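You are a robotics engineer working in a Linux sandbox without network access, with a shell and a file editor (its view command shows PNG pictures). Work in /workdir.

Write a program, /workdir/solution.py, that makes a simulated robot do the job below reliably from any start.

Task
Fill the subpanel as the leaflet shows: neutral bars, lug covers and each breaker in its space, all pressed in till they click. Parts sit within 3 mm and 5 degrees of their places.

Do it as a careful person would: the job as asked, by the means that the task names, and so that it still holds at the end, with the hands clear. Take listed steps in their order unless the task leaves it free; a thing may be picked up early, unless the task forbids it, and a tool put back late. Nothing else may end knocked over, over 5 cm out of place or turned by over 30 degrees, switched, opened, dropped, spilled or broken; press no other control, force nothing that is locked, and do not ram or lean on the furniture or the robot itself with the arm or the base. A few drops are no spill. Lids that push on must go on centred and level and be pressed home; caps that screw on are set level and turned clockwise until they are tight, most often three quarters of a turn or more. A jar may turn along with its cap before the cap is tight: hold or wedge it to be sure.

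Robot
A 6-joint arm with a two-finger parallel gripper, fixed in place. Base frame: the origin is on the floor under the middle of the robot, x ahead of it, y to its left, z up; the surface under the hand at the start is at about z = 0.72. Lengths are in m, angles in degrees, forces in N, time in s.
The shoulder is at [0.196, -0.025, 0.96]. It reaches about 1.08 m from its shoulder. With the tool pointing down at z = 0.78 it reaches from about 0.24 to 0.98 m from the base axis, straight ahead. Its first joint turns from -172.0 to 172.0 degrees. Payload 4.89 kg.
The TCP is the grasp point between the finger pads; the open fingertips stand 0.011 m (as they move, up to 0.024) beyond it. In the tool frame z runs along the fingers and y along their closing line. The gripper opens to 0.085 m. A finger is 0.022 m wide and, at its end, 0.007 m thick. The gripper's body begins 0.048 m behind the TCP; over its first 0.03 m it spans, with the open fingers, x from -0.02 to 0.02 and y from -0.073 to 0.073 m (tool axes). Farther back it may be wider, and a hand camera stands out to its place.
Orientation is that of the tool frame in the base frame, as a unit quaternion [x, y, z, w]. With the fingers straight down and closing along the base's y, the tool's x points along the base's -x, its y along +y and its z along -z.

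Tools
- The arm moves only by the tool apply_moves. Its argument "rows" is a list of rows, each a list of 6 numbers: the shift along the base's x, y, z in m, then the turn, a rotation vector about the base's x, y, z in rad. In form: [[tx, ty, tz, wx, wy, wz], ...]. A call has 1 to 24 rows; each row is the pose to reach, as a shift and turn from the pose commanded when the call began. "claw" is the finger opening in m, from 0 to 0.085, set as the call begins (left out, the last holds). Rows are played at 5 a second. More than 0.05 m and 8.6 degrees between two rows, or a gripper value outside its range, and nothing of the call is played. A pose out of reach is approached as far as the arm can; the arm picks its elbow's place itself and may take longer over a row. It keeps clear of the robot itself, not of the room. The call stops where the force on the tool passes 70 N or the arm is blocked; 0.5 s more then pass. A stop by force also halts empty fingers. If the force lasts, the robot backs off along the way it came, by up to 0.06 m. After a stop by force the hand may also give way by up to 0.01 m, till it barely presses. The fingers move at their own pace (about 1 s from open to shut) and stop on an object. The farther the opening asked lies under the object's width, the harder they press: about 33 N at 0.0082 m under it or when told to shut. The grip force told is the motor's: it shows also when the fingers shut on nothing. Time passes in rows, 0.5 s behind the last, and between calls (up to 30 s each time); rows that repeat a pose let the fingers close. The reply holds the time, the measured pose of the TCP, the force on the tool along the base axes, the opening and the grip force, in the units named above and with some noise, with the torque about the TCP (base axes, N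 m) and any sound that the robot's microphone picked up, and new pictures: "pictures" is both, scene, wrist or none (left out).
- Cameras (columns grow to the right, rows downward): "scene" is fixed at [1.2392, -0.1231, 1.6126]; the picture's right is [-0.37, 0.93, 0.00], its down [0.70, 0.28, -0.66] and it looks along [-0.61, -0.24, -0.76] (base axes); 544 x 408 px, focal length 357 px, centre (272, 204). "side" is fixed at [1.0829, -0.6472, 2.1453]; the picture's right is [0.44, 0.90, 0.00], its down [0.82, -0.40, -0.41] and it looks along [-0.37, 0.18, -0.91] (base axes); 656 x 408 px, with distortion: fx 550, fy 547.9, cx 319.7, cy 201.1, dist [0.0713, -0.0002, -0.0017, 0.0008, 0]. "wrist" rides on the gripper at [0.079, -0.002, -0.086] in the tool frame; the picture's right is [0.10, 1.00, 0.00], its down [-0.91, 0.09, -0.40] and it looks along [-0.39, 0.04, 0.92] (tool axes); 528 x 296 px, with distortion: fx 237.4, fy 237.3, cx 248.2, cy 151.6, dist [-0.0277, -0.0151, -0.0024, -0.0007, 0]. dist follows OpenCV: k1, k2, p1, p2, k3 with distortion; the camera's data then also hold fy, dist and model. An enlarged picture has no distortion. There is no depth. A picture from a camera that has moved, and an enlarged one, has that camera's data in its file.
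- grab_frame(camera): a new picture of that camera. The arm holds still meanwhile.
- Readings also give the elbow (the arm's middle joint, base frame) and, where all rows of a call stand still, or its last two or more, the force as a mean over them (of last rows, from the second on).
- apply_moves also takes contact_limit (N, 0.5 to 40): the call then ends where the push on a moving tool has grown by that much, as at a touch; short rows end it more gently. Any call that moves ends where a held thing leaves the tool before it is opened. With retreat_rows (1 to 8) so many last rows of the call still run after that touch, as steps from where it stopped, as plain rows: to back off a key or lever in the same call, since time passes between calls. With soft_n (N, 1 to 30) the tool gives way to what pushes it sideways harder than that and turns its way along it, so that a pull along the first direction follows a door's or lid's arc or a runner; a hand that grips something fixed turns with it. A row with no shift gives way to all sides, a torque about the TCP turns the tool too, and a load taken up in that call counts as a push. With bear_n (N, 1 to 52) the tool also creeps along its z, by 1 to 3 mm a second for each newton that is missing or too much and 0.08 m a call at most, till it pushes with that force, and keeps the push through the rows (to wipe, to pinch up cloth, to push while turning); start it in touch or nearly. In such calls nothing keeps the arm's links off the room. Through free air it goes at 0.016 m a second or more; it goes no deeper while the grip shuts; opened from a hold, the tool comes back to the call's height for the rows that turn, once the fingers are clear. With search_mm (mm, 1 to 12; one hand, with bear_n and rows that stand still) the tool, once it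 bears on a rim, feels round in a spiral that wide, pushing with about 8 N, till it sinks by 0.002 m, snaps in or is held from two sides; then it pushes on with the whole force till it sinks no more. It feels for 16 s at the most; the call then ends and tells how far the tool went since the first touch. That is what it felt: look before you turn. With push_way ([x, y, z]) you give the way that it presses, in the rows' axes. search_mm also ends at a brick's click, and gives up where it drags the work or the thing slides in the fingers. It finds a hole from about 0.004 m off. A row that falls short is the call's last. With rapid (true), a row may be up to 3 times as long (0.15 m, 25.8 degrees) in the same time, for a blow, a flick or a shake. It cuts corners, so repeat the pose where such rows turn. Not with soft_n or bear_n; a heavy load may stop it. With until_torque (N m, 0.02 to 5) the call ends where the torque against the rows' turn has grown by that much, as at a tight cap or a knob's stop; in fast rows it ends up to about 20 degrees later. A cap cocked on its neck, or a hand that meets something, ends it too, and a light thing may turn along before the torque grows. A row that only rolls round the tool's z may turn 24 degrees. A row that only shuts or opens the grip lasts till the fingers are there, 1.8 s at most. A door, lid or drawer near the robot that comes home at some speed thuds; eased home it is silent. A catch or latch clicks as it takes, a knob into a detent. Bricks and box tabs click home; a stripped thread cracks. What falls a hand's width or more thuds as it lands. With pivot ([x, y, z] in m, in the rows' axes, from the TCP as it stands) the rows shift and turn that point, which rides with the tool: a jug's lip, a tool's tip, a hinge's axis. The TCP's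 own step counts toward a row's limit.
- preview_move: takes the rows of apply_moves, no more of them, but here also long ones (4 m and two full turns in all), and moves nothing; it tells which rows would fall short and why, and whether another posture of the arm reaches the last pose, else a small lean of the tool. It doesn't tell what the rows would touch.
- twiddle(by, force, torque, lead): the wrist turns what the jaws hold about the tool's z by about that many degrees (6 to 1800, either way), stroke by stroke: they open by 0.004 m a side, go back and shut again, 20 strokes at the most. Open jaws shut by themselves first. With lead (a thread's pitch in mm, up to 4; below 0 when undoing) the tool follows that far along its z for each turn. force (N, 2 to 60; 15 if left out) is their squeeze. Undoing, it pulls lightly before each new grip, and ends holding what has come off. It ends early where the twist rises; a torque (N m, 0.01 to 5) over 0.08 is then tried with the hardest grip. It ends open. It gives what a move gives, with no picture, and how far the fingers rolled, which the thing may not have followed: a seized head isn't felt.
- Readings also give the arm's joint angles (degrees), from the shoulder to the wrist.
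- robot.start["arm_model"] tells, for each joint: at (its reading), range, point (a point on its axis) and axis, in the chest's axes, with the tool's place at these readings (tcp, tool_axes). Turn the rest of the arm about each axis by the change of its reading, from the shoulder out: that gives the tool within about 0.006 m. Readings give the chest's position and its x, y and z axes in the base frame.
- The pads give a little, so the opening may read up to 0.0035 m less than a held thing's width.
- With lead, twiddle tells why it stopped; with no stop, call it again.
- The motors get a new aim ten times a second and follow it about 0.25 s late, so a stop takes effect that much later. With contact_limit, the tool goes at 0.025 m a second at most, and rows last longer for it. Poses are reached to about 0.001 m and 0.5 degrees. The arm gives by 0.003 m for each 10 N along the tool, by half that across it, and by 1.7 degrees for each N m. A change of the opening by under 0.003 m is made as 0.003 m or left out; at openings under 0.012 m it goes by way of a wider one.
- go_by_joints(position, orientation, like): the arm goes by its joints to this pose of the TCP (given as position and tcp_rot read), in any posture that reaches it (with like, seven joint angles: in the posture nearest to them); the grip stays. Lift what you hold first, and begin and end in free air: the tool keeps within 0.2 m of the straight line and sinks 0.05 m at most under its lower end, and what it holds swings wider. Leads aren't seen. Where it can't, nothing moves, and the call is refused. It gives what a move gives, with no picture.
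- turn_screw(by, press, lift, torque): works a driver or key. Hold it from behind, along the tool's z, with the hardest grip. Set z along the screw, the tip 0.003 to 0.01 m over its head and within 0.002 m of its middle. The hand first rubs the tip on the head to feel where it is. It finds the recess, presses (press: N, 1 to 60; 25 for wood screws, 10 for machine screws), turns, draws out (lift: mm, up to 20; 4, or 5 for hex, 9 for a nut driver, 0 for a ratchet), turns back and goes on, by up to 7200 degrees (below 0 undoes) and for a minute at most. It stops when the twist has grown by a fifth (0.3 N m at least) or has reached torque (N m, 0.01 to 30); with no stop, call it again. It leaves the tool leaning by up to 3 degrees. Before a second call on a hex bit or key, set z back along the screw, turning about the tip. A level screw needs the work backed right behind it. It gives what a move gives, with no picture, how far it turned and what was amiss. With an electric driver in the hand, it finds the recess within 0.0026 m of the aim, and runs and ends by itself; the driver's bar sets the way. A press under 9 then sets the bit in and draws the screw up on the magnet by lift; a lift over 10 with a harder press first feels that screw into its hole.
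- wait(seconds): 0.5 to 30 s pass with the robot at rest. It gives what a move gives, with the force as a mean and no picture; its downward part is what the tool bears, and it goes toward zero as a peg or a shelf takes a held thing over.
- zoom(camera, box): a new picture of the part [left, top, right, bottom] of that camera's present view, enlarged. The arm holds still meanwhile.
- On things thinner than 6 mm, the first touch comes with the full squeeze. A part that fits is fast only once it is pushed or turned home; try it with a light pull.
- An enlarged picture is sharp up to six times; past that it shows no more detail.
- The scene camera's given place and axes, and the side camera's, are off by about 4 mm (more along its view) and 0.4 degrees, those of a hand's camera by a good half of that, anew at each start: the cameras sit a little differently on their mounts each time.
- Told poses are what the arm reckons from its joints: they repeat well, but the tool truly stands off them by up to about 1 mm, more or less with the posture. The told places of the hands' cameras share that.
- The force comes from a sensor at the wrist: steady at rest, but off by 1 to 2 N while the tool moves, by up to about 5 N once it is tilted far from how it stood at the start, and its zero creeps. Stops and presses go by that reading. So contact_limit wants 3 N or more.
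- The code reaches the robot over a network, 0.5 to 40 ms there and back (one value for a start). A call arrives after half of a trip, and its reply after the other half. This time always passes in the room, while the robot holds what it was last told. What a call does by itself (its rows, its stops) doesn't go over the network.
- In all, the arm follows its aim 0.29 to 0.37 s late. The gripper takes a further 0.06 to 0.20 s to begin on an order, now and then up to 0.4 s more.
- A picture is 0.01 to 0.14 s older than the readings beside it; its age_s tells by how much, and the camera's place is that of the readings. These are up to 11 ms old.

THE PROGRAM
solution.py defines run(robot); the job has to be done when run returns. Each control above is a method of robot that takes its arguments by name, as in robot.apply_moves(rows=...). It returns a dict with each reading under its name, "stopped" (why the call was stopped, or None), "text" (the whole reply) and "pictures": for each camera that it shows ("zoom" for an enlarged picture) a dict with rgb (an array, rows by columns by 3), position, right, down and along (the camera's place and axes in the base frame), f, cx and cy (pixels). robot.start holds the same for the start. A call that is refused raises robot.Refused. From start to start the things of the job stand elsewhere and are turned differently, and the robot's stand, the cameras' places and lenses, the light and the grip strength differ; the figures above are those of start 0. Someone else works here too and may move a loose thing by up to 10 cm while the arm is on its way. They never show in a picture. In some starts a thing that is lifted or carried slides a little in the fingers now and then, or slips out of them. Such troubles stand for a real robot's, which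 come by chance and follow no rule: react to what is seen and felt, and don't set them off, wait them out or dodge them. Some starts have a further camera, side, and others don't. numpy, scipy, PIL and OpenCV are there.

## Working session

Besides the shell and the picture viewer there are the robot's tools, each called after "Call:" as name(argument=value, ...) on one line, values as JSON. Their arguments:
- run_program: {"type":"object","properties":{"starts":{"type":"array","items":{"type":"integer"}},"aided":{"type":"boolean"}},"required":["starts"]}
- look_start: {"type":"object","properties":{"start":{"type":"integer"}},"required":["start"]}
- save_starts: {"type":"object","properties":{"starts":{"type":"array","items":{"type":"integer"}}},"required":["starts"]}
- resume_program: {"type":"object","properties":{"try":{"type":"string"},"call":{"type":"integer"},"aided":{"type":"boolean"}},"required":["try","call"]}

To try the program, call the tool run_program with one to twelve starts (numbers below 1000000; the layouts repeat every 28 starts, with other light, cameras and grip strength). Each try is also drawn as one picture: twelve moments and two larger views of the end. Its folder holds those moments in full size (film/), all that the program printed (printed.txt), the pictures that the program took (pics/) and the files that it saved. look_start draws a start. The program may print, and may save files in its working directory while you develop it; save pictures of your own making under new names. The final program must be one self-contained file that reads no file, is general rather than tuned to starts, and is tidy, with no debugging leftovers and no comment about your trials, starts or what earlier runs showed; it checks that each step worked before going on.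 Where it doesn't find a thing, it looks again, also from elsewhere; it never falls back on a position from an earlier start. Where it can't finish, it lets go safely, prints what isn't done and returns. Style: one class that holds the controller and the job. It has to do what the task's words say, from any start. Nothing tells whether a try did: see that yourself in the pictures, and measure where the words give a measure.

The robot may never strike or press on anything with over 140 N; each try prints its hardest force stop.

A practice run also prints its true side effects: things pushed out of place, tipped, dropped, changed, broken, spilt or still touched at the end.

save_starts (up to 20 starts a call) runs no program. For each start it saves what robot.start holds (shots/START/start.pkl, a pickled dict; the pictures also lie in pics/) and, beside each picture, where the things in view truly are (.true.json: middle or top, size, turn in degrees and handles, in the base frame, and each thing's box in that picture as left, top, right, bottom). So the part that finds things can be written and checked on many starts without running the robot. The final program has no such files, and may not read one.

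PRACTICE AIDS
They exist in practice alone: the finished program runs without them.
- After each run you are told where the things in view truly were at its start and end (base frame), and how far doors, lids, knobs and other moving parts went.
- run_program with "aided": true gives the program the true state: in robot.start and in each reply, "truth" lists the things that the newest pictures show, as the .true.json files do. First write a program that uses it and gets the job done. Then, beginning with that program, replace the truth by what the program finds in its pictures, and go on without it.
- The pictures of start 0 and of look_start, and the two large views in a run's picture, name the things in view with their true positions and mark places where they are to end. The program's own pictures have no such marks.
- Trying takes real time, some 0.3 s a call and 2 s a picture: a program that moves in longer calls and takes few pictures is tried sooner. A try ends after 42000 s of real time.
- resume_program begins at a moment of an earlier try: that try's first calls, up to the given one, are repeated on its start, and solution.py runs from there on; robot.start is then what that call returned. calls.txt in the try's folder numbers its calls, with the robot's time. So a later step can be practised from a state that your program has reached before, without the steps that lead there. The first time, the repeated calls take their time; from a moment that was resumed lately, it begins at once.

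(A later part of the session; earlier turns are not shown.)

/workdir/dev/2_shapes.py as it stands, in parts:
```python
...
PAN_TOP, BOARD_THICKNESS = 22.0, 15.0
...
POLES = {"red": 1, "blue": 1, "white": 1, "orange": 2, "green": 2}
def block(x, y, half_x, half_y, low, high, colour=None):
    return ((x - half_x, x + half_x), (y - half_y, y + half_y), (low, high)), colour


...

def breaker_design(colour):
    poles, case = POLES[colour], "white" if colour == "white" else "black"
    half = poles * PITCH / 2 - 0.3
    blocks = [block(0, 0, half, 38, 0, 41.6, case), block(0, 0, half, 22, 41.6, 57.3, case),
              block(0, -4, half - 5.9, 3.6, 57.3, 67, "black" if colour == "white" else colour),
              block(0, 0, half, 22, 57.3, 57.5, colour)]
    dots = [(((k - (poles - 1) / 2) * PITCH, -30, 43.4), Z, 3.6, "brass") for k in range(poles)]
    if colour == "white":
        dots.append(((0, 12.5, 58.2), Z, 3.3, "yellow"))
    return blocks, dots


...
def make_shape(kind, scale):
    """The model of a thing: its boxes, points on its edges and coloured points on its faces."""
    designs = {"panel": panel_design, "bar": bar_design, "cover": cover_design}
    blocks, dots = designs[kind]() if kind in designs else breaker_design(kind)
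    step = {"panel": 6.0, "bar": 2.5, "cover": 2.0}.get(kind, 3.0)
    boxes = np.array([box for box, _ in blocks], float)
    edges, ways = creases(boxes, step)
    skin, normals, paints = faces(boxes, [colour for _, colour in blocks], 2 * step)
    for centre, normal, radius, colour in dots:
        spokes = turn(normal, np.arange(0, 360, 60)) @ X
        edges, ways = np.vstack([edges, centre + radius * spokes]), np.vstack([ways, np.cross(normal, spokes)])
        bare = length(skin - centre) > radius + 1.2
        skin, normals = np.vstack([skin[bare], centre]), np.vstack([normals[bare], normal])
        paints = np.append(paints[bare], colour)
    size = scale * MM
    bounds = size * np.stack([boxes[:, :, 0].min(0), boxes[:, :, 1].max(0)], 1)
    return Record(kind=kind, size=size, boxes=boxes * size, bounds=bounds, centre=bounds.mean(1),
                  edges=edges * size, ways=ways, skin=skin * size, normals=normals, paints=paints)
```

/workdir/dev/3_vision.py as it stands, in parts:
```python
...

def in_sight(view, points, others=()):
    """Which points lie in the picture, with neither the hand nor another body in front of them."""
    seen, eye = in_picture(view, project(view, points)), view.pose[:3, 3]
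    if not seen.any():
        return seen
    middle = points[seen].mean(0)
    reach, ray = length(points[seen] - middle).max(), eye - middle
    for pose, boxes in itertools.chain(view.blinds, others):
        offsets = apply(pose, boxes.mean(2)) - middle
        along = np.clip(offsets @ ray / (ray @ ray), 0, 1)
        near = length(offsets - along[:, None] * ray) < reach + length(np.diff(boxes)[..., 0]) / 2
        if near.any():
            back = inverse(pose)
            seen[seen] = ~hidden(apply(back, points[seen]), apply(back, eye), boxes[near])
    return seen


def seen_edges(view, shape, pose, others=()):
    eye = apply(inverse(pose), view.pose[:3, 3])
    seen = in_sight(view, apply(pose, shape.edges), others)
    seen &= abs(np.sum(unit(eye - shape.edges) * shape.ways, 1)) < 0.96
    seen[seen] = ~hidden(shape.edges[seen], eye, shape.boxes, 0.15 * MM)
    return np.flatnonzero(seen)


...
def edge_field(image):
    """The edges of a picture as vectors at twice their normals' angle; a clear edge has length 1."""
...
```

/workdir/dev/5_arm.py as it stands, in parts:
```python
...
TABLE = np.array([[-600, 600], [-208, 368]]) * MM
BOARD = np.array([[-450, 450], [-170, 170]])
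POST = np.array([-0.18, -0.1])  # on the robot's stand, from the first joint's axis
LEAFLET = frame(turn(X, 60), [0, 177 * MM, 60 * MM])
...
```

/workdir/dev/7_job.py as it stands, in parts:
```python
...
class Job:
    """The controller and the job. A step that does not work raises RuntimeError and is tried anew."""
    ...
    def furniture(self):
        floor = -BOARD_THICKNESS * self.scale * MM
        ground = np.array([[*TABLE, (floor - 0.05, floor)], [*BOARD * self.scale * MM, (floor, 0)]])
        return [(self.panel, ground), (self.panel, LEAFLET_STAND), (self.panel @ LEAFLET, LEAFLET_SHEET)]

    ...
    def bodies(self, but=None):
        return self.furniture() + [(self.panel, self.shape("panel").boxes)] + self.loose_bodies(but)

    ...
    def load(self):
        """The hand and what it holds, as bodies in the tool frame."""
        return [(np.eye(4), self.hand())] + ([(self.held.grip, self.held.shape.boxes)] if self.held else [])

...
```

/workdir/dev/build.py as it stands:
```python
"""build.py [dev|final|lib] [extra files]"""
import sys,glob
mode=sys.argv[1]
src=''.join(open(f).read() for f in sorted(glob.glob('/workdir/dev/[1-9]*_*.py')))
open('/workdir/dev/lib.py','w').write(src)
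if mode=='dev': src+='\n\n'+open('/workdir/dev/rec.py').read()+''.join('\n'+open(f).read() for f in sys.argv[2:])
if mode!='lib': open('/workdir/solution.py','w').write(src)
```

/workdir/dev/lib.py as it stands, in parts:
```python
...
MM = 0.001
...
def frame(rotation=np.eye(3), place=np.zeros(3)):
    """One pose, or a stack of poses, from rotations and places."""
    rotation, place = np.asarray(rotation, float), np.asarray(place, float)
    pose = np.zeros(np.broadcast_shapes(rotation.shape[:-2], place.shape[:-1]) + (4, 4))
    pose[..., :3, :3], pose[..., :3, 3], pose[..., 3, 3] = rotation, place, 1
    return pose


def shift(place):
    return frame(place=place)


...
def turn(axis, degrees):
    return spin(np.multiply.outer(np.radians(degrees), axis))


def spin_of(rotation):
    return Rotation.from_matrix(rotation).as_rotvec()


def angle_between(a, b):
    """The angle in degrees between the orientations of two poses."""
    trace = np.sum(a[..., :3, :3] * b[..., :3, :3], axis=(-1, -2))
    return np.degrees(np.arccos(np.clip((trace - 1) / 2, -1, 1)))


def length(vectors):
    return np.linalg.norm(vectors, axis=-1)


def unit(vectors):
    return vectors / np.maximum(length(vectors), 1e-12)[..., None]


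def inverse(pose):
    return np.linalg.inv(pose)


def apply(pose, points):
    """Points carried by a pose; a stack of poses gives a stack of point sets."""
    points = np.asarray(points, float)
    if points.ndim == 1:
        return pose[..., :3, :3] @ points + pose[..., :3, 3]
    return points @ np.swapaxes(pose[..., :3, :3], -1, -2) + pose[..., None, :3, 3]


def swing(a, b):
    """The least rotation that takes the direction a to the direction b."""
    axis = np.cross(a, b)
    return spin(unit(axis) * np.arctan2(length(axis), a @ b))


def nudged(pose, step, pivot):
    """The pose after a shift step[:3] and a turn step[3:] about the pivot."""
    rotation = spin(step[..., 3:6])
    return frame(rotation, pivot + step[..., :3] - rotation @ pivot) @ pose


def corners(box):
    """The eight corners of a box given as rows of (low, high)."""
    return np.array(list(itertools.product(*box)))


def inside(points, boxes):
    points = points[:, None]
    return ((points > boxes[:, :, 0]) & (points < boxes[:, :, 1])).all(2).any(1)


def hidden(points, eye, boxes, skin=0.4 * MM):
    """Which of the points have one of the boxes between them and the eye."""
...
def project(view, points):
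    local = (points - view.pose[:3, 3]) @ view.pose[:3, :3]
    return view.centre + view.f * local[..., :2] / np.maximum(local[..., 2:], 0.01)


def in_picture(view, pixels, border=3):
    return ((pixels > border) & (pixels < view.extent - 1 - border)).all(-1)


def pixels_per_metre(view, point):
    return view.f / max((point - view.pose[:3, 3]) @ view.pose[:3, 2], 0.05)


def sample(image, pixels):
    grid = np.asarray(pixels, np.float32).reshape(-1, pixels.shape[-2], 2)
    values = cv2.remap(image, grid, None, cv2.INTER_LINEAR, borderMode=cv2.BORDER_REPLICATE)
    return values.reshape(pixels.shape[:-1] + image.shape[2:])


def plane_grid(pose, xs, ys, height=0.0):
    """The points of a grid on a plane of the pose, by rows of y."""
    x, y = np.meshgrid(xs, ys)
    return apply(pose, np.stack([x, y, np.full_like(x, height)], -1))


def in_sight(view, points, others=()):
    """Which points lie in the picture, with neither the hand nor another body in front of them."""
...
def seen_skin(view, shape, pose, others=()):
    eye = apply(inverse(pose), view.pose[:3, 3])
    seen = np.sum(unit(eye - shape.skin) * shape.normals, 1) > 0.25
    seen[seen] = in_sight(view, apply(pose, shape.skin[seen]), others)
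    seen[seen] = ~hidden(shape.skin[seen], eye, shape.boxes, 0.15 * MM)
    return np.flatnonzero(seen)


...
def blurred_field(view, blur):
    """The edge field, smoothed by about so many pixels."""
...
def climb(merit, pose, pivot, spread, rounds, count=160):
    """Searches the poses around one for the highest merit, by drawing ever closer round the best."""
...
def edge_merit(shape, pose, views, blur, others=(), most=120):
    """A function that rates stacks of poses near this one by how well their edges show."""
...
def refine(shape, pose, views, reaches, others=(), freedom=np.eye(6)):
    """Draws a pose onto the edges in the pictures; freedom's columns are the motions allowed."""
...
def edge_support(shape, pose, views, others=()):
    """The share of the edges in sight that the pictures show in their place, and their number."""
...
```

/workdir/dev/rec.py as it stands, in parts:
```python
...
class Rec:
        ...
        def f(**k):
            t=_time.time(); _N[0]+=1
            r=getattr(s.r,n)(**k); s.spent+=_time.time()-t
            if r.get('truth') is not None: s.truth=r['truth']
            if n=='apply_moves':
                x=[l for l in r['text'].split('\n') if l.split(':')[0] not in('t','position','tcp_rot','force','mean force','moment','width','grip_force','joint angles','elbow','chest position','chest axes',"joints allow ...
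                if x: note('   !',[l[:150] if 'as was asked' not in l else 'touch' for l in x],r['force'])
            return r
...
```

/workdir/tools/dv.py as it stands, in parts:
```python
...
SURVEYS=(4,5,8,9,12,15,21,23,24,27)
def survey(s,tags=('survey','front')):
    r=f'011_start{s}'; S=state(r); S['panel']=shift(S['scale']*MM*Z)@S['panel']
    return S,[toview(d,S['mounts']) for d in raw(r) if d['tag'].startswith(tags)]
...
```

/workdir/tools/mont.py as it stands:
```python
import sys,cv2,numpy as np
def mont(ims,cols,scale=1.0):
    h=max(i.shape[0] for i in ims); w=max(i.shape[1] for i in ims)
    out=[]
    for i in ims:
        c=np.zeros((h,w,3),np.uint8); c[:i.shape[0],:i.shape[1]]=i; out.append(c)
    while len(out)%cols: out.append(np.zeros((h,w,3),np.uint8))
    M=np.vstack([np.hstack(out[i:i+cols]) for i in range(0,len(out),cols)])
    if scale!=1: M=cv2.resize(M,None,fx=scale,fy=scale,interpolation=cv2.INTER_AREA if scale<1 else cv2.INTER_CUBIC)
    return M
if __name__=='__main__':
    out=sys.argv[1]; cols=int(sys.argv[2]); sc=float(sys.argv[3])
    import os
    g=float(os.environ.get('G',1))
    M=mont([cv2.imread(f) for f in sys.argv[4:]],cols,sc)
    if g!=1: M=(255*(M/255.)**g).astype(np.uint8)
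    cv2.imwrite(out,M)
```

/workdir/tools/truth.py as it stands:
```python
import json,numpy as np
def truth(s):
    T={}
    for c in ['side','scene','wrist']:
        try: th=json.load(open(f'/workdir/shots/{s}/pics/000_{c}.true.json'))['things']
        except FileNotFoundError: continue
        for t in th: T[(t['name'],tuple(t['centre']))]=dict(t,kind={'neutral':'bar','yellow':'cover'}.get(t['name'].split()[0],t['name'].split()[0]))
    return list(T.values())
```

View /workdir/view/a.png

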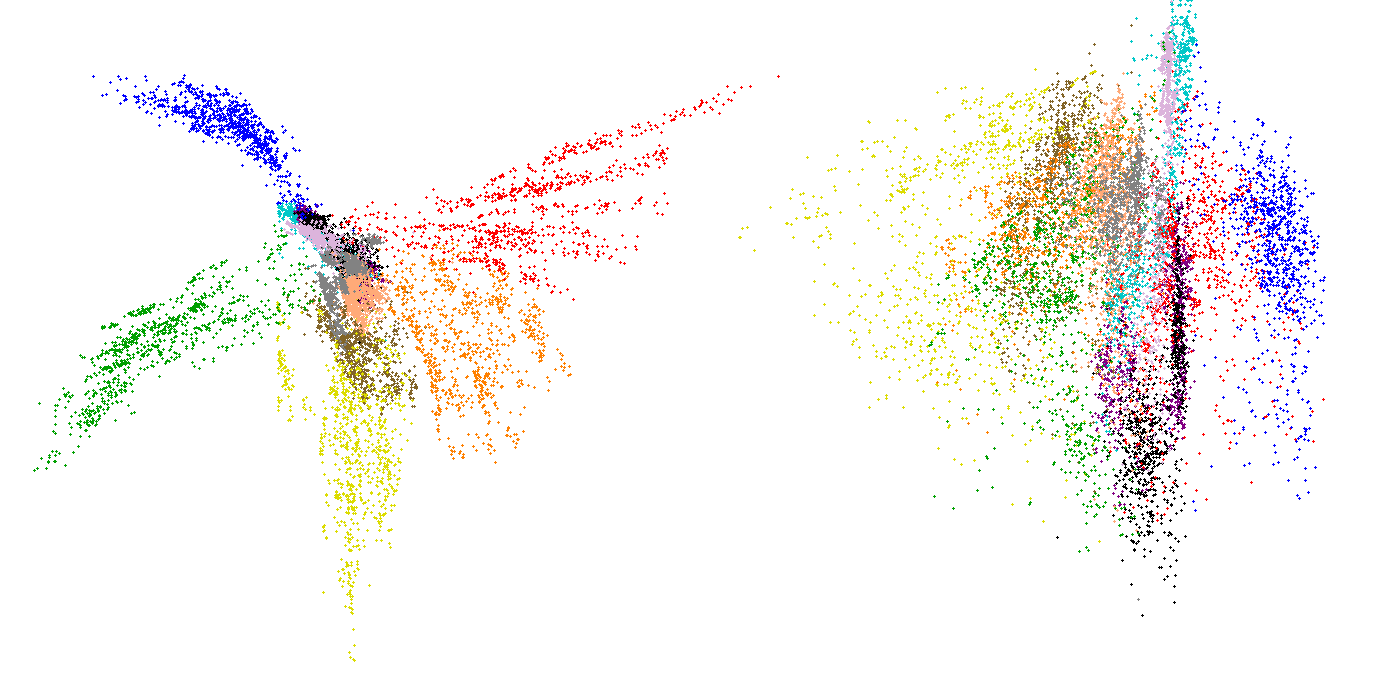

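```bash
cd /workdir && cat > dev/4_parts.py <<'E'


# ---------------------------------------------------------------- colours and parts
# A tint is (red less green, blue less green, brightness) in logarithms, against the panel's grey floor.

TINTS = {"black": ((0.03, -0.01, -0.35), (0.035, 0.035, 0.35)),
         "white": ((0.01, -0.03, 0.68), (0.04, 0.04, 0.28)),
         "yellow": ((0.12, -0.8, 0.3), (0.1, 0.25, 0.4)),
         "orange": ((0.58, -0.45, 0.1), (0.15, 0.18, 0.35)),
         "red": ((0.8, 0.07, -0.05), (0.24, 0.15, 0.35)),
         "blue": ((-0.22, 0.37, 0.0), (0.14, 0.12, 0.35)),
         "green": ((-0.48, -0.47, -0.1), (0.2, 0.2, 0.4))}
SHADED_TINT = ((0.15, -0.14, -0.5), (0.06, 0.07, 0.4))
GROUND_SPREAD = (0.035, 0.05, 0.35)
LOOKS_LIKE = {"steel": ("black", "white"), "brass": ("yellow", "orange", "shade", "board", "table")}


def tints_of(log):
    return log @ np.float32([[1, 0, 1 / 3], [-1, -1, 1 / 3], [0, 1, 1 / 3]])


def median_tint(views, points, others):
    sights = [(view, points[in_sight(view, points, others)]) for view in views]
    return np.median(np.vstack([tints_of(sample(view.log, project(view, seen)))
                                for view, seen in sights if len(seen)]), 0)


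def make_palette(grey, **grounds):
    """The tints of the paints and the grounds in this light, each with its spread."""
    palette = {name: (grey + tint, spread) for name, (tint, spread) in dict(TINTS, shade=SHADED_TINT).items()}
    return palette | {name: (tint, GROUND_SPREAD) for name, tint in grounds.items()}


def paint_shares(log, palette):
    """For each paint, how likely it is that the pixels show it."""
    tints, odds = tints_of(log), {}
    for name, (tint, spread) in palette.items():
        distance = np.square((tints - np.float32(tint)) / np.float32(spread)) @ np.ones(3, np.float32)
        odds[name] = (1 + distance / 8) ** -5.5 / np.float32(np.prod(spread))
    total = sum(odds.values())
    shares = {name: odd / total for name, odd in odds.items()}
    return shares | {name: sum(shares.get(like, 0) for like in likes) for name, likes in LOOKS_LIKE.items()}


def paint_agreement(shape, pose, views, palette, others):
    """For each paint of a part that is in sight, how well the pictures show it in its place."""
    telling = (shape.normals @ pose[2, :3] > 0.6) | np.isin(shape.paints, list(TINTS)[2:])
    paints, pixels = [np.zeros(0, str)], [np.zeros((0, 3), np.float32)]
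    for view in views:
        chosen = seen_skin(view, shape, pose, others)
        chosen = chosen[telling[chosen]]
        if len(chosen):
            paints.append(shape.paints[chosen])
            pixels.append(sample(view.log, project(view, apply(pose, shape.skin[chosen]))))
    paints, shares = np.concatenate(paints), paint_shares(np.vstack(pixels), palette)
    return {paint: shares[paint][paints == paint].mean() for paint in np.unique(paints)}


def sighting(shape, pose, views, palette, others):
    """Rates the guess that a part lies at a pose: merit ranks guesses, sure says that it will do."""
    support, count = edge_support(shape, pose, views, others)
    agreement = paint_agreement(shape, pose, views, palette, others)
    main = min((share for paint, share in agreement.items() if paint in shape.main_paints), default=0)
    merit = (support - 0.3) * count * shape.step * (0.3 + main + np.mean([main, *agreement.values()]))
    return Record(shape=shape, pose=pose, merit=merit, support=support, paint=main, count=count,
                  sure=count > 25 and support > 0.42 and main > 0.25 and support + 0.3 * main > 0.66)


def views_of(views, point):
    return [view for view in views
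            if in_picture(view, project(view, point), -0.02 * pixels_per_metre(view, point))]


def levelled(shape, pose):
    """The nearest pose with a face of the part level."""
    axis = abs(pose[2, :3]).argmax()
    up = pose[:3, axis] * np.sign(pose[2, axis])
    return nudged(pose, np.r_[0, 0, 0, spin_of(swing(up, Z))], apply(pose, shape.centre))


def twins(shape, pose):
    """The poses in which a part fills about the same room."""
    turns = {"bar": turn(X, [0, 90, 180, 270]),
             "cover": np.vstack([turn(X, [0, 90, 180, 270]), turn(Y, [90, 270])])}.get(shape.kind, turn(Z, [0, 180]))
    return pose @ shift(shape.centre) @ frame(turns) @ shift(-shape.centre)


def draw_in(shape, pose, views, others, blurs):
    """Moves a rough pose to where the part's edges show best."""
    for blur in np.array(blurs) * MM:
        spread = blur * np.r_[1.0, 1.0, 1.5, np.array([2, 2, 1]) / length(shape.bounds[:, 1] - shape.centre)]
        pose = climb(edge_merit(shape, pose, views, blur, others), pose, apply(pose, shape.centre), spread, 5)
    return refine(shape, pose, views, (2, 1.5), others)


def settle(shapes, pose, views, palette, others):
    """The best sighting near a pose, among shapes of one size and the ways round that they may lie."""
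    shape, found = shapes[0], []
    for twin in twins(shape, pose):
        free = sighting(shape, refine(shape, twin, views, (3, 2, 1.5, 1, 1), others), views, palette, others)
        level = levelled(shape, free.pose)
        if angle_between(level, free.pose) < 20:
            level = refine(shape, level, views, (2, 1.5, 1), others, np.eye(6)[:, [0, 1, 2, 5]])
            level = sighting(shape, level, views, palette, others)
            level.merit *= 1.12
            found.append(level)
        found.append(free)
    best = max(found, key=lambda each: each.merit)
    return max((sighting(shape, best.pose, views, palette, others) for shape in shapes), key=lambda each: each.merit)


def sweep(views, palette, base, axes):
    """The mean edges, as complex numbers in the base's axes, and paints that the views show in a grid."""
    points = np.stack([plane_grid(base, axes[0], axes[1], z) for z in axes[2]]).reshape(-1, 3)
    names = [*TINTS, "steel"]
    edges, paints = np.zeros(len(points), np.complex64), np.zeros((len(points), len(names)), np.float32)
    counts = np.zeros(len(points), np.float32)
    for view in views:
        pixels = project(view, points)
        seen = np.flatnonzero(in_picture(view, pixels))
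        if len(seen):
            middle, (columns, rows) = points[seen].mean(0), np.rint(pixels[seen]).astype(int).T
            along = unit(project(view, middle + MM * base[:3, 0]) - project(view, middle)) @ [1, 1j]
            field = blurred_field(view, 2.2 * MM * pixels_per_metre(view, middle)).view(np.complex64)[..., 0]
            shares = paint_shares(view.log[::2, ::2], palette)
            edges[seen] += np.conj(field[rows, columns]) * np.complex64(along ** 2)
            paints[seen] += np.dstack([shares[name] for name in names])[rows // 2, columns // 2]
            counts[seen] += 1
    counts = np.maximum(counts, 1.5)
    return edges / counts, dict(zip(names, np.ascontiguousarray(paints.T) / counts))


def height_map(bodies, base, xs, ys):
    """How high the bodies reach over each point of a grid."""
    heights = np.full((len(ys), len(xs)), -1, np.float32)
    hulls = [apply(inverse(base) @ pose, corners(box)) for pose, boxes in bodies for box in boxes]
    for hull in sorted(hulls, key=lambda points: points[:, 2].max()):
        cells = np.rint((hull[:, :2] - [xs[0], ys[0]]) / (xs[1] - xs[0])).astype(np.int32)
        cv2.fillConvexPoly(heights, cv2.convexHull(cells), float(hull[:, 2].max()))
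    return heights


def guesses(shapes, views, palette, base, region, bodies):
    """Rough poses at which parts of these shapes may rest in a region, the likeliest first."""
    cell = np.array([3, 3, 5]) * MM
    axes = [np.arange(low - 0.06, high + 0.06, step) for (low, high), step in zip(region, cell)]
    axes.append(np.arange(-0.04, 0.165, cell[2]))
    edges, paints = sweep(views, palette, base, axes)
    heights, window = height_map(bodies, base, *axes[:2]), np.ones((17, 17))
    lowest, highest = np.maximum(cv2.erode(heights, window), -0.016), cv2.dilate(heights, window)
    highest[:20] = highest[-20:] = highest[:, :20] = highest[:, -20:] = -1
    strides, zs, found = np.array([1, len(axes[0]), heights.size]), axes[2][:, None, None], []
    for shape, rest in itertools.product(shapes, (np.eye(3), turn(X, 90), turn(Y, 90), turn(X, 180))):
        above = shape.centre + 10 * rest[2]
        half = abs(rest[2]) @ (shape.bounds[:, 1] - shape.centre)
        top = shape.centre + half * rest[2]
        lines = np.flatnonzero((abs(shape.ways @ rest[2]) < 0.1) & ~hidden(shape.edges, above, shape.boxes)
                               & ((shape.edges - shape.centre) @ rest[2] > 0.2 * half))
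        spots = np.flatnonzero((shape.normals @ rest[2] > 0.9) & np.isin(shape.paints, shape.main_paints))
        lines, spots = lines[::1 + len(lines) // 70], spots[::1 + len(spots) // 30]
        hues = {paint: shape.skin[spots][shape.paints[spots] == paint] - top for paint in set(shape.paints[spots])}
        resting = (zs - 2 * half > lowest - 4 * MM) & (zs - 2 * half < highest + 4 * MM) & (zs - half > heights - 5 * MM)
        cells = np.flatnonzero(resting)
        cells = cells[sum(paints[paint][cells] for paint in shape.main_paints) > 0.25]
        best, yaws = np.zeros(len(cells)), np.zeros(len(cells))
        for yaw in range(0, 360, 9):
            rotation = turn(Z, yaw) @ rest

            def cells_at(origins, points):
                return origins[:, None] + np.rint(points @ rotation.T / cell).astype(int) @ strides

            share = sum(paints[paint][cells_at(cells, points)].sum(1) for paint, points in hues.items()) / len(spots)
            some = np.flatnonzero(share > 0.45)
            ways = np.complex64(-(shape.ways[lines] @ rotation.T @ [1, -1j, 0]) ** 2)
            merit = share[some] * (edges[cells_at(cells[some], shape.edges[lines] - top)] @ ways).real / len(lines)
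            better = merit > best[some]
            best[some[better]], yaws[some[better]] = merit[better], yaw
        places = np.column_stack([axis[i] for axis, i in zip(axes, np.unravel_index(cells, resting.shape)[::-1])])
        for _ in range(8):
            if best.max(initial=0) > 0.1:
                index = best.argmax()
                pose = base @ frame(turn(Z, yaws[index]) @ rest, places[index]) @ shift(-top)
                found.append(Record(shape=shape, pose=pose, merit=best[index]))
                best[length((places - places[index])[:, :2]) < 0.025] = 0
    return sorted(found, key=lambda guess: -guess.merit)
E
python3 - <<'E'
p='/workdir/dev/2_shapes.py'; s=open(p).read()
s=s.replace('''    return Record(kind=kind, size=size, boxes=boxes * size, bounds=bounds, centre=bounds.mean(1),
                  edges=edges * size, ways=ways, skin=skin * size, normals=normals, paints=paints)''','''    return Record(kind=kind, size=size, boxes=boxes * size, bounds=bounds, centre=bounds.mean(1), step=step * size,
                  edges=edges * size, ways=ways, skin=skin * size, normals=normals, paints=paints,
                  main_paints=sorted({colour for _, colour in blocks}))''')
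s=s.replace('''def breaker_design''','''def board_design():
    """The board under the panel, with its corner brackets and the cleats beside the parts' slots."""
    blocks = [block(0, 0, 450, 170, -BOARD_THICKNESS, 0)]
    slots = [(283, 0, 28.5), (355.5, 0, 15.5), (414.5, 0, 15.5)] + [(x, -112, 15.5) for x in (271, 330, 389.5)]
    for side, edge in itertools.product((-1, 1), repeat=2):
        blocks += [block(side * 217, edge * 111, 6, 30, 0, 13), block(side * 193, edge * 135, 30, 6, 0, 13)]
        blocks += [block(side * x + edge * half, y, 2, 20, 0, 5.5) for x, y, half in slots]
        blocks += [block(side * x, 105 + edge * 9, 5, 2, 0, 5.5) for x in (265, 345)]
    return np.array([box for box, _ in blocks], float)


def breaker_design''',1)
open(p,'w').write(s)
p='/workdir/dev/5_arm.py'; s=open(p).read()
s=s.replace("BOARD = np.array([[-450, 450], [-170, 170]])\n","BOARD = board_design()\n"); open(p,'w').write(s)
p='/workdir/dev/7_job.py'; s=open(p).read()
s=s.replace("ground = np.array([[*TABLE, (floor - 0.05, floor)], [*BOARD * self.scale * MM, (floor, 0)]])","ground = np.vstack([[[*TABLE, (floor - 0.05, floor)]], BOARD * self.scale * MM])"); open(p,'w').write(s)
E
python3 dev/build.py lib
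cat >> tools/dv.py <<'E'
def job(S):
    j=Job(Record(start=S['start'],Refused=KeyError))
    for k,v in S.items():
        if k!='start': setattr(j,k,v)
    return j
def palette(s,j,V):
    _,P=survey(s,('panel',)); sh=j.shape('panel'); B=j.bodies()
    grey=median_tint(P,apply(j.panel,sh.skin[(sh.paints=='steel')&(sh.skin[:,2]<.005)&(sh.normals[:,2]>.9)]),B)
    xs=np.r_[np.arange(.25,.41,.02),-np.arange(.25,.41,.02)]
    return make_palette(grey,board=median_tint(V,plane_grid(j.panel,xs,np.arange(-.14,.15,.02)).reshape(-1,3),B),table=median_tint(V,plane_grid(j.panel,xs*1.3,np.arange(.2,.33,.02),-.013).reshape(-1,3),B))
E
cat > /tmp/t.py <<'E'
import sys; sys.path.insert(0,'/workdir/tools')
from dv import *
G=pickle.load(open('/workdir/tools/gt.pkl','rb'))
for s in SURVEYS:
    S,V=survey(s); j=job(S); pal=palette(s,j,V); t=time.time()
    sh=[j.shape(k) for k in ['bar','cover',*POLES]]
    g=guesses(sh,V,pal,j.panel,[[-.58,.58],[-.21,.3]],j.bodies())
    C=np.array([apply(x.pose,x.shape.centre) for x in g]); out=[]; near=np.zeros(len(g),bool)
    for r in G[s]:
        c=apply(r[1],j.shape(r[0]).centre); near|=length(C-c)<.04
        ok=[i for i,x in enumerate(g) if x.shape.kind==r[0] and length(C[i]-c)<.012 and (r[0]=='cover' or (abs(x.pose[:3,0]@r[1][:3,0])>.9 and (r[0]=='bar' or x.pose[:3,2]@r[1][:3,2]>.9)))]
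        out.append('%s%d:%s'%(r[0][:2],r[3],'%.2f/%d'%(g[ok[0]].merit,(length(C[:ok[0]]-c)<.03).sum()) if ok else 'MISS'))
    print(s,'%.0fs'%(time.time()-t),len(g),' '.join(out),'| false',[(g[i].shape.kind,round(g[i].merit,2)) for i in np.flatnonzero(~near)[:1]],(~near).sum())
E
python3 /tmp/t.py
```

```text
4 17s 168 ba90:MISS ba0:MISS co0:0.62/0 co90:0.79/0 or0:0.64/0 re0:0.47/0 re90:0.61/0 wh89:0.85/0 bl0:0.51/0 bl0:0.47/0 re0:0.47/0 bl0:0.52/0 wh0:0.44/0 re0:0.42/0 bl0:0.47/0 gr90:0.56/0 | false [('bar', np.float64(1.38))] 131
5 17s 177 ba90:MISS ba0:MISS co0:0.73/0 co33:0.72/0 or0:0.73/0 re0:0.23/0 re0:0.32/0 wh90:0.71/0 bl0:0.45/0 bl0:0.58/0 re0:0.27/0 bl0:0.49/0 wh89:0.71/0 re0:0.31/0 bl0:0.57/0 gr0:0.64/0 | false [('bar', np.float64(1.41))] 140
8 15s 174 ba90:MISS ba0:0.37/0 co0:0.81/0 co0:0.72/0 or0:0.53/0 re0:0.35/0 re0:0.44/0 wh99:0.51/0 bl0:0.53/0 bl93:0.50/0 re0:0.49/0 bl0:0.54/0 wh90:0.68/0 re0:0.48/0 bl0:0.59/0 gr0:0.61/0 | false [('bar', np.float64(1.3))] 126
9 14s 165 ba0:MISS ba90:0.35/0 co0:0.81/0 co90:0.87/0 or0:0.68/0 re0:0.62/0 re0:0.60/0 wh81:0.57/0 bl0:0.50/0 bl90:0.44/0 re0:0.50/0 bl90:0.65/0 wh0:0.52/0 re105:0.41/0 bl0:0.50/0 gr90:0.52/0 | false [('bar', np.float64(1.64))] 81
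12 18s 170 ba0:MISS ba0:MISS co0:0.91/0 co90:0.82/0 or0:0.65/0 re0:0.28/0 re0:0.31/0 wh90:0.78/0 bl0:0.48/0 bl0:0.49/0 re0:0.32/0 bl0:0.51/0 wh0:0.43/0 re74:0.32/0 bl0:0.45/0 gr0:0.63/0 | false [('bar', np.float64(1.58))] 135
15 16s 173 ba0:MISS ba0:0.45/0 co0:0.80/0 co0:0.79/0 or0:0.72/0 re90:0.48/0 re0:0.59/0 wh90:0.78/0 bl0:0.51/0 bl0:0.67/0 re0:0.45/0 bl0:0.45/0 wh111:0.47/0 re0:0.60/0 bl0:0.59/0 gr0:0.61/0 | false [('bar', np.float64(1.5))] 127
21 17s 174 ba0:0.47/0 ba0:MISS co0:0.81/0 co90:0.80/0 or0:0.76/0 re0:0.61/0 re0:0.58/0 wh90:0.83/0 bl0:0.57/0 bl77:0.43/0 re0:0.45/0 bl0:0.62/0 wh90:0.73/0 re101:0.54/0 bl0:0.60/0 gr0:0.64/0 | false [('bar', np.float64(1.41))] 119
23 17s 166 ba90:MISS ba90:0.43/0 co0:0.82/0 co90:0.81/0 or0:0.73/0 re0:0.47/0 re0:0.54/0 wh0:0.58/0 bl0:0.52/0 bl71:0.47/0 re0:0.58/0 bl0:0.48/0 wh0:0.48/0 re90:0.57/0 bl0:0.56/0 gr0:0.44/0 | false [('bar', np.float64(1.59))] 115
24 18s 155 ba90:0.66/0 ba90:0.34/0 co0:0.77/0 co180:0.57/0 or0:0.61/0 re0:0.48/0 re0:0.42/0 wh0:0.43/0 bl0:0.37/0 bl100:0.40/0 re0:0.36/0 bl0:0.45/0 wh0:0.34/0 re0:0.42/0 bl0:0.43/0 gr0:0.69/0 | false [('bar', np.float64(1.46))] 127
27 17s 174 ba90:MISS ba0:MISS co180:0.85/0 co0:0.89/0 or0:0.65/0 re0:0.42/0 re0:0.45/0 wh90:0.88/0 bl0:0.43/0 bl107:0.54/0 re0:0.42/0 bl0:0.37/0 wh0:0.47/0 re0:0.44/0 bl0:0.57/0 gr0:0.74/0 | false [('bar', np.float64(1.47))] 135
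```

```bash
cd /workdir && python3 - <<'E'
p='/workdir/dev/4_parts.py'; s=open(p).read()
a=s.index('def sweep('); b=s.index('def height_map')
s=s[:a]+'''def unexplained_edges(view, known, bodies, density):
    """The smoothed edge field as complex numbers, without the edges of the things that are known."""
    mask = np.ones(view.log.shape[:2], np.float32)
    for thing in known:
        chosen = seen_edges(view, thing.shape, thing.pose, bodies)
        points, stretch = thing.shape.edges[chosen], 0.6 * thing.shape.step * thing.shape.ways[chosen]
        strokes = project(view, apply(thing.pose, np.stack([points - stretch, points + stretch], 1)))
        cv2.polylines(mask, list(np.rint(strokes).astype(np.int32)), False, 0, int(3 + 1.5 * MM * density))
    sigma = 2 * MM * density
    field = cv2.GaussianBlur(edge_field(view.log) * mask[..., None], (0, 0), sigma) * np.float32(1.4 * sigma)
    field = field.view(np.complex64)[..., 0]
    return field / np.maximum(abs(field), 1)


def sweep(views, palette, base, axes, known, bodies):
    """The mean edges, as complex numbers in the base's axes, and paints that the views show in a grid."""
    points = np.stack([plane_grid(base, axes[0], axes[1], z) for z in axes[2]])
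    coarse, names = points[2::4, 2::4, 2::4], [*TINTS, "steel"]
    owners = np.ix_(*(np.minimum(np.arange(fine) // 4, few - 1) for fine, few in zip(points.shape[:3], coarse.shape)))
    points = points.reshape(-1, 3)
    edges, paints = np.zeros(len(points), np.complex64), np.zeros((len(points), len(names)), np.float32)
    counts = np.zeros(len(points), np.float32)
    for view in views:
        raised = coarse.reshape(-1, 3) + 8 * MM * Z
        seen = np.flatnonzero(in_sight(view, raised, bodies, -25).reshape(coarse.shape[:3])[owners])
        pixels = project(view, points[seen])
        within = in_picture(view, pixels)
        if within.any():
            seen, (columns, rows) = seen[within], np.rint(pixels[within]).astype(int).T
            middle = points[seen[::50]].mean(0)
            along = unit(project(view, middle + MM * base[:3, 0]) - project(view, middle)) @ [1, 1j]
            field = unexplained_edges(view, known, bodies, pixels_per_metre(view, middle))
            shares = paint_shares(view.log[::2, ::2], palette)
            edges[seen] += np.conj(field[rows, columns]) * np.complex64(along ** 2)
            paints[seen] += np.dstack([shares[name] for name in names])[rows // 2, columns // 2]
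            counts[seen] += 1
    counts = np.maximum(counts, 1.5)
    return edges / counts, dict(zip(names, np.ascontiguousarray(paints.T) / counts))


'''+s[b:]
s=s.replace("def guesses(shapes, views, palette, base, region, bodies):","def guesses(shapes, views, palette, base, region, known, bodies):").replace("sweep(views, palette, base, axes)\n","sweep(views, palette, base, axes, known, bodies[1:])\n")
open(p,'w').write(s)
p='/workdir/dev/3_vision.py'; s=open(p).read()
s=s.replace("def in_sight(view, points, others=()):","def in_sight(view, points, others=(), border=3):").replace("seen, eye = in_picture(view, project(view, points)), view","seen, eye = in_picture(view, project(view, points), border), view")
open(p,'w').write(s)
p='/tmp/t.py'; s=open(p).read()
s=s.replace("j.bodies())","[Record(shape=j.shape('panel'),pose=j.panel)],j.bodies())").replace("round(g[i].merit,2))","'%.2f'%g[i].merit,apply(inverse(j.panel),C[i]))")
open(p,'w').write(s)
E
python3 dev/build.py lib; python3 /tmp/t.py
```

```text
4 11s 159 ba90:0.78/0 ba0:0.29/0 co0:0.52/0 co90:0.64/0 or0:0.47/0 re0:0.39/0 re90:0.50/0 wh89:0.68/0 bl0:0.41/0 bl0:0.36/0 re0:0.39/0 bl0:0.43/0 wh0:0.36/0 re0:0.34/0 bl0:0.37/0 gr90:0.52/0 | false [('bar', '0.81', array([ 0.09, -0.11,  0.01]))] 102
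5 10s 172 ba90:0.48/0 ba0:MISS co0:0.64/0 co33:0.62/0 or0:0.57/0 re0:0.19/0 re0:0.27/0 wh90:0.55/0 bl0:0.38/0 bl0:0.49/0 re0:0.23/0 bl0:0.39/0 wh89:0.58/0 re0:0.27/0 bl0:0.46/0 gr0:0.49/0 | false [('bar', '0.84', array([-0.08, -0.1 ,  0.01]))] 133
8 9s 148 ba90:MISS ba0:0.42/0 co0:0.70/0 co0:0.66/0 or0:0.42/0 re0:0.30/0 re0:0.38/0 wh99:0.46/0 bl0:0.46/0 bl93:0.42/0 re0:0.42/0 bl0:0.45/0 wh90:0.50/0 re0:0.42/0 bl0:0.49/0 gr0:0.51/0 | false [('bar', '0.70', array([ 0.08, -0.1 ,  0.01]))] 91
9 7s 162 ba0:0.26/0 ba90:0.50/0 co0:0.71/0 co90:0.71/0 or0:0.51/0 re0:0.51/0 re0:0.50/0 wh81:0.44/0 bl0:0.42/0 bl90:0.42/0 re0:0.40/0 bl90:0.56/0 wh0:0.43/0 re105:0.37/0 bl0:0.39/0 gr90:0.50/0 | false [('bar', '0.84', array([-0.08, -0.12,  0.07]))] 48
12 10s 161 ba0:0.31/0 ba0:MISS co0:0.76/0 co90:0.70/0 or0:0.50/0 re0:0.24/0 re0:0.26/0 wh90:0.65/0 bl0:0.39/0 bl0:0.40/0 re0:0.27/0 bl0:0.40/0 wh0:0.35/0 re74:0.30/0 bl0:0.39/0 gr0:0.54/0 | false [('bar', '0.73', array([-0.08, -0.11,  0.01]))] 114
15 9s 157 ba0:MISS ba0:0.75/0 co0:0.66/0 co0:0.64/0 or0:0.49/0 re90:0.43/0 re0:0.46/0 wh90:0.65/0 bl0:0.40/0 bl0:0.49/0 re0:0.36/0 bl0:0.36/0 wh111:0.34/0 re0:0.50/0 bl0:0.45/0 gr0:0.53/0 | false [('bar', '0.77', array([-0.07, -0.11,  0.02]))] 105
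21 10s 168 ba0:0.76/0 ba0:0.35/0 co0:0.65/0 co90:0.65/0 or0:0.53/0 re0:0.48/0 re0:0.44/0 wh90:0.67/0 bl0:0.46/0 bl77:0.40/0 re0:0.37/0 bl0:0.50/0 wh90:0.52/0 re101:0.44/0 bl0:0.47/0 gr0:0.53/0 | false [('bar', '0.83', array([ 0.08, -0.1 ,  0.01]))] 97
23 9s 161 ba90:0.42/0 ba90:0.52/0 co0:0.64/0 co90:0.66/0 or0:0.58/0 re0:0.38/0 re0:0.45/0 wh0:0.47/0 bl0:0.45/0 bl71:0.37/0 re0:0.51/0 bl0:0.40/0 wh0:0.40/0 re90:0.50/0 bl0:0.44/0 gr0:0.53/0 | false [('bar', '0.84', array([-0.08, -0.1 ,  0.02]))] 85
24 11s 144 ba90:0.72/0 ba90:0.72/0 co0:0.68/0 co180:0.63/0 or0:0.46/0 re0:0.38/0 re0:0.34/0 wh0:0.34/0 bl0:0.31/0 bl100:0.35/0 re0:0.30/0 bl0:0.35/0 wh0:0.29/0 re0:0.36/0 bl0:0.35/0 gr0:0.53/0 | false [('bar', '0.81', array([-0.08, -0.12,  0.04]))] 105
27 10s 150 ba90:0.73/0 ba0:0.83/0 co180:0.62/0 co0:0.70/0 or0:0.48/0 re0:0.35/0 re0:0.37/0 wh90:0.69/0 bl0:0.35/0 bl107:0.41/0 re0:0.34/0 bl0:0.28/0 wh0:0.37/0 re0:0.39/0 bl0:0.46/0 gr0:0.57/0 | false [('bar', '0.78', array([ 0.15, -0.11,  0.01]))] 88
```

```bash
cd /workdir && python3 - <<'E'
p='/workdir/dev/4_parts.py'; s=open(p).read()
s=s.replace('''LOOKS_LIKE = {"steel": ("black", "white"), "brass": ("yellow", "orange", "shade", "board", "table")}
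''','')
s=s.replace('''    return shares | {name: sum(shares.get(like, 0) for like in likes) for name, likes in LOOKS_LIKE.items()}
''','''    return dict(shares, steel=shares["white"] + 0.55 * shares["black"], brass=1 - shares["white"] - shares["black"])
''')
s=s.replace("some = np.flatnonzero(share > 0.45)","some = np.flatnonzero(share > 0.35)")
s=s.replace("def guesses(shapes, views, palette, base, region, known, bodies):","def guesses(shapes, views, palette, base, region, known, bodies, barred):")
s=s.replace('''    strides, zs, found''','''    highest[height_map(barred, base, *axes[:2]) > 0] = -1
    strides, zs, found''')
s+='''

def alike(shape, shapes):
    """The shape and the others of its size."""
    return [shape] + [other for other in shapes if other is not shape and np.allclose(other.bounds, shape.bounds)]


def overlap(thing, bodies):
    """The share of a thing's core that lies inside the bodies."""
    core = apply(thing.pose, thing.shape.skin - 2.5 * MM * thing.shape.normals)
    within = np.zeros(len(core), bool)
    for pose, boxes in bodies:
        within |= inside(apply(inverse(pose), core), boxes)
    return within.mean()


def find_parts(rough, shapes, views, palette, bodies):
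    """The parts that the pictures bear out among rough guesses."""
    def taken(things):
        return [(thing.pose, thing.shape.bounds[None] if thing.shape.kind == "cover" else thing.shape.boxes)
                for thing in things]

    plain, doubtful = [], []
    for guess in rough:
        others, shape = bodies + taken(plain), guess.shape
        near = views_of(views, apply(guess.pose, shape.centre))
        if near and overlap(guess, taken(plain)) < 0.2:
            first = sighting(shape, draw_in(shape, guess.pose, near, others, (3, 1.5)), near, palette, others)
            if first.support > 0.3 and overlap(first, others) < 0.4:
                found = settle(alike(shape, shapes), first.pose, near, palette, others)
                if found.sure and overlap(found, others) < 0.1:
                    (plain if found.support > 0.55 and found.paint > 0.5 else doubtful).append(found)
    parts = []
    for found in sorted(plain + doubtful, key=lambda each: -each.merit):
        if overlap(found, taken(parts)) < 0.1:
            parts.append(found)
    return parts
'''
open(p,'w').write(s)
E
python3 dev/build.py lib
cat > tools/t_det.py <<'E'
import sys; sys.path.insert(0,'/workdir/tools')
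from dv import *
G=pickle.load(open('/workdir/tools/gt.pkl','rb'))
for s in map(int,sys.argv[1:]):
    S,V=survey(s); j=job(S); pal=palette(s,j,V); t=time.time()
    sh=[j.shape(k) for k in ['bar','cover',*POLES]]; pan=Record(shape=j.shape('panel'),pose=j.panel)
    g=guesses(sh,V,pal,j.panel,[[-.58,.58],[-.21,.3]],[pan],j.bodies(),[(j.panel,pan.shape.bounds[None])]); t1=time.time()
    F=find_parts(g,sh,V,pal,j.bodies()); out=[]; used=set()
    for r,T in zip(G[s],truth(s)):
        c=apply(r[1],j.shape(r[0]).centre); d=[length(apply(f.pose,f.shape.centre)-c) for f in F]; i=np.argmin(d); f=F[i]
        if d[i]>.01: out.append('%s%d:MISS'%(r[0][:2],r[3])); continue
        used.add(i); a=angle_between(f.pose,r[1]) if r[0] in POLES else np.degrees(np.arccos(min(1,f.pose[:3,2]@r[1][:3,2])))
        tilt=np.degrees(np.arccos(np.clip(f.pose[2,2],-1,1)))
        out.append('%s%d:%.0f,%.0f'%(r[0][:2],r[3],f.support*100,f.paint*100)+(' KIND' if f.shape.kind!=r[0] else '')+(' ANG%d'%a if a>14 else '')+(' TILT%d'%tilt if abs(tilt-r[3])>3 else '')+(' D%.1f'%(d[i]*1000) if d[i]>.0015 else ''))
    print(s,'%.0f+%.0fs'%(t1-t,time.time()-t1),len(g),' '.join(out),'| FALSE',[(f.shape.kind,'%.2f %.2f %d'%(f.support,f.paint,f.count),apply(inverse(j.panel),f.pose[:3,3])) for i,f in enumerate(F) if i not in used],flush=True)
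    pickle.dump([(f.shape.kind,f.pose) for f in F],open(f'/workdir/runs/011_start{s}/found.pkl','wb'))
E
export OMP_NUM_THREADS=1 OPENBLAS_NUM_THREADS=1; python3 tools/t_det.py 4 5 8 9 12 > /tmp/a & python3 tools/t_det.py 15 21 23 24 27 > /tmp/b; wait; cat /tmp/a /tmp/b
```

```text
4 8+14s 147 ba90:70,93 ba0:70,90 co0:85,82 co90:81,87 ANG179 or0:70,59 re0:79,87 re90:68,61 wh89:70,98 bl0:72,95 bl0:64,97 re0:78,87 bl0:68,95 wh0:78,75 re0:72,85 bl0:69,92 gr90:64,81 | FALSE [('bar', '0.82 0.64 384', array([ 0.12, -0.14,  0.09])), ('red', '0.87 0.93 184', array([ 0.11, -0.13,  0.13])), ('bar', '0.71 0.54 365', array([ 0.08, -0.11,  0.07])), ('bar', '0.57 0.55 479', array([-0.03, -0.13,  0.05])), ('bar', '0.90 0.43 189', array([-0.08, -0.13,  0.02])), ('bar', '0.78 0.43 233', array([ 0.07, -0.14,  0.04])), ('red', '0.64 0.97 131', array([-0.07, -0.13,  0.11]))]
5 7+16s 133 ba90:62,97 ba0:69,82 TILT10 D1.6 co0:75,99 co33:68,99 ANG173 TILT152 or0:67,92 re0:61,38 re0:74,36 wh90:65,95 ANG179 bl0:60,89 bl0:68,93 re0:63,34 bl0:67,91 wh89:68,94 re0:72,37 bl0:67,94 gr0:64,86 | FALSE [('bar', '0.73 0.57 503', array([-0.12, -0.14,  0.08])), ('bar', '0.75 0.55 396', array([ 0.08, -0.12,  0.08])), ('red', '0.76 0.95 186', array([ 0.12, -0.13,  0.12])), ('bar', '0.89 0.50 291', array([-0.04, -0.13,  0.08])), ('bar', '0.57 0.56 491', array([-0.08, -0.11,  0.08])), ('red', '0.53 0.92 194', array([-0.16, -0.12,  0.09]))]
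8 7+15s 128 ba90:MISS ba0:79,89 co0:83,95 co0:78,96 or0:70,89 re0:64,84 re0:68,85 wh99:75,49 bl0:71,95 bl93:71,92 re0:72,81 bl0:69,96 wh90:67,96 re0:77,86 bl0:75,95 gr0:77,97 | FALSE [('bar', '0.57 0.89 412', array([ 0.12, -0.13,  0.06])), ('bar', '0.50 0.79 483', array([ 0.05, -0.16,  0.07])), ('red', '0.44 0.94 268', array([-0.09, -0.12,  0.12])), ('white', '0.93 0.92 58', array([0.21, 0.23, 0.13])), ('bar', '0.52 0.53 282', array([ 0.12, -0.12,  0.09])), ('bar', '0.55 0.86 152', array([ 0.13, -0.11,  0.03])), ('red', '0.50 0.98 123', array([ 0.13, -0.11,  0.12]))]
9 7+16s 160 ba0:67,94 D2.0 ba90:67,95 TILT79 co0:80,89 co90:85,98 or0:64,86 re0:70,93 re0:73,94 wh81:70,73 ANG179 bl0:66,92 bl90:67,88 re0:63,93 bl90:72,57 ANG178 wh0:78,73 re105:72,96 bl0:61,94 gr90:56,74 | FALSE [('bar', '0.68 0.50 389', array([-0.08, -0.14,  0.08])), ('bar', '0.64 0.59 394', array([-0.04, -0.14,  0.06])), ('bar', '0.92 0.67 183', array([ 0.07, -0.13,  0.07])), ('bar', '0.68 0.47 251', array([ 0.08, -0.13,  0.03])), ('bar', '0.55 0.54 290', array([ 0.12, -0.13,  0.11]))]
12 8+15s 136 ba0:70,90 ba0:67,92 TILT6 co0:76,91 co90:76,98 or0:71,83 re0:64,75 re0:59,71 wh90:68,70 bl0:61,92 bl0:72,95 re0:61,71 bl0:70,95 wh0:72,88 re74:62,56 bl0:70,93 gr0:69,97 | FALSE [('bar', '0.87 0.66 351', array([-0.03, -0.13,  0.03])), ('bar', '0.68 0.77 405', array([ 0.02, -0.14,  0.07])), ('bar', '0.59 0.63 360', array([-0.08, -0.13,  0.08])), ('red', '0.64 0.94 140', array([ 0.12, -0.13,  0.11])), ('bar', '0.89 0.57 89', array([ 0.09, -0.13,  0.02])), ('white', '0.48 0.68 149', array([0.22, 0.12, 0.05]))]
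15 7+17s 134 ba0:78,97 ba0:80,94 co0:84,74 co0:83,79 or0:72,83 re90:67,84 re0:76,94 wh90:63,96 bl0:67,87 bl0:78,94 re0:65,76 bl0:60,78 wh111:72,28 re0:73,86 bl0:68,87 gr0:67,88 | FALSE [('bar', '0.58 0.81 531', array([-0.03, -0.13,  0.07])), ('bar', '0.63 0.62 368', array([ 0.1 , -0.13,  0.08])), ('bar', '0.57 0.84 351', array([-0.13, -0.13,  0.06])), ('bar', '0.62 0.55 340', array([-0.11, -0.11,  0.08])), ('bar', '0.51 0.76 386', array([ 0.07, -0.13,  0.07])), ('bar', '0.48 0.74 331', array([ 0.12, -0.13,  0.06])), ('red', '0.55 0.95 139', array([ 0.12, -0.13,  0.12])), ('red', '0.74 0.99 40', array([-0.12, -0.11,  0.11]))]
21 7+18s 150 ba0:58,92 ANG15 TILT14 D3.5 ba0:72,97 ANG16 TILT13 D2.5 co0:80,90 co90:76,90 ANG179 or0:63,94 re0:65,95 re0:64,91 wh90:61,93 bl0:62,90 bl77:57,95 re0:57,94 bl0:71,92 wh90:72,95 re101:76,95 bl0:60,89 gr0:64,89 | FALSE [('bar', '0.74 0.79 554', array([ 0.02, -0.13,  0.05])), ('bar', '0.70 0.82 405', array([ 0.06, -0.14,  0.08])), ('bar', '0.60 0.83 381', array([ 0.12, -0.13,  0.07])), ('bar', '0.78 0.76 221', array([-0.08, -0.13,  0.02])), ('bar', '0.94 0.73 170', array([ 0.11, -0.13,  0.02])), ('red', '0.45 0.97 267', array([-0.12, -0.13,  0.12])), ('bar', '0.70 0.55 151', array([ 0.08, -0.11,  0.05])), ('red', '0.58 0.99 107', array([ 0.12, -0.11,  0.12]))]
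23 7+16s 157 ba90:70,99 TILT77 D1.6 ba90:64,93 co0:68,64 co90:75,87 or0:70,96 D1.7 re0:65,91 re0:73,94 wh0:80,85 bl0:62,94 bl71:60,95 re0:73,93 bl0:62,94 wh0:78,79 re90:66,77 bl0:69,91 gr0:70,96 | FALSE [('bar', '0.69 0.80 373', array([ 0.07, -0.13,  0.08])), ('bar', '0.56 0.71 542', array([-0.03, -0.13,  0.06])), ('red', '0.85 0.89 164', array([ 0.13, -0.13,  0.12])), ('bar', '0.77 0.72 219', array([-0.12, -0.14,  0.06])), ('red', '0.55 0.87 197', array([-0.1 , -0.13,  0.13]))]
24 8+14s 122 ba90:66,95 ba90:MISS co0:77,90 co180:73,85 or0:72,92 re0:72,91 re0:63,89 wh0:78,86 bl0:68,82 bl100:65,91 re0:65,85 bl0:72,89 wh0:78,67 re0:71,90 bl0:70,93 gr0:71,92 | FALSE [('bar', '0.91 0.55 276', array([ 0.02, -0.13,  0.1 ])), ('red', '0.77 0.93 192', array([ 0.12, -0.13,  0.12])), ('red', '0.87 0.97 144', array([-0.12, -0.13,  0.12])), ('bar', '0.62 0.55 101', array([-0.06, -0.11,  0.07]))]
27 8+16s 138 ba90:65,98 TILT78 ba0:70,98 co180:73,84 co0:80,79 or0:69,90 re0:66,91 re0:68,90 wh90:58,97 bl0:63,90 bl107:73,90 re0:64,93 bl0:61,93 wh0:74,92 re0:66,92 bl0:74,93 gr0:72,92 | FALSE [('bar', '0.65 0.77 517', array([ 0.03, -0.14,  0.07])), ('bar', '0.86 0.72 335', array([ 0.03, -0.14,  0.04])), ('bar', '0.62 0.72 337', array([ 0.14, -0.13,  0.05])), ('red', '0.83 0.97 95', array([ 0.07, -0.12,  0.1 ])), ('red', '0.46 0.97 257', array([-0.12, -0.13,  0.13]))]
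```

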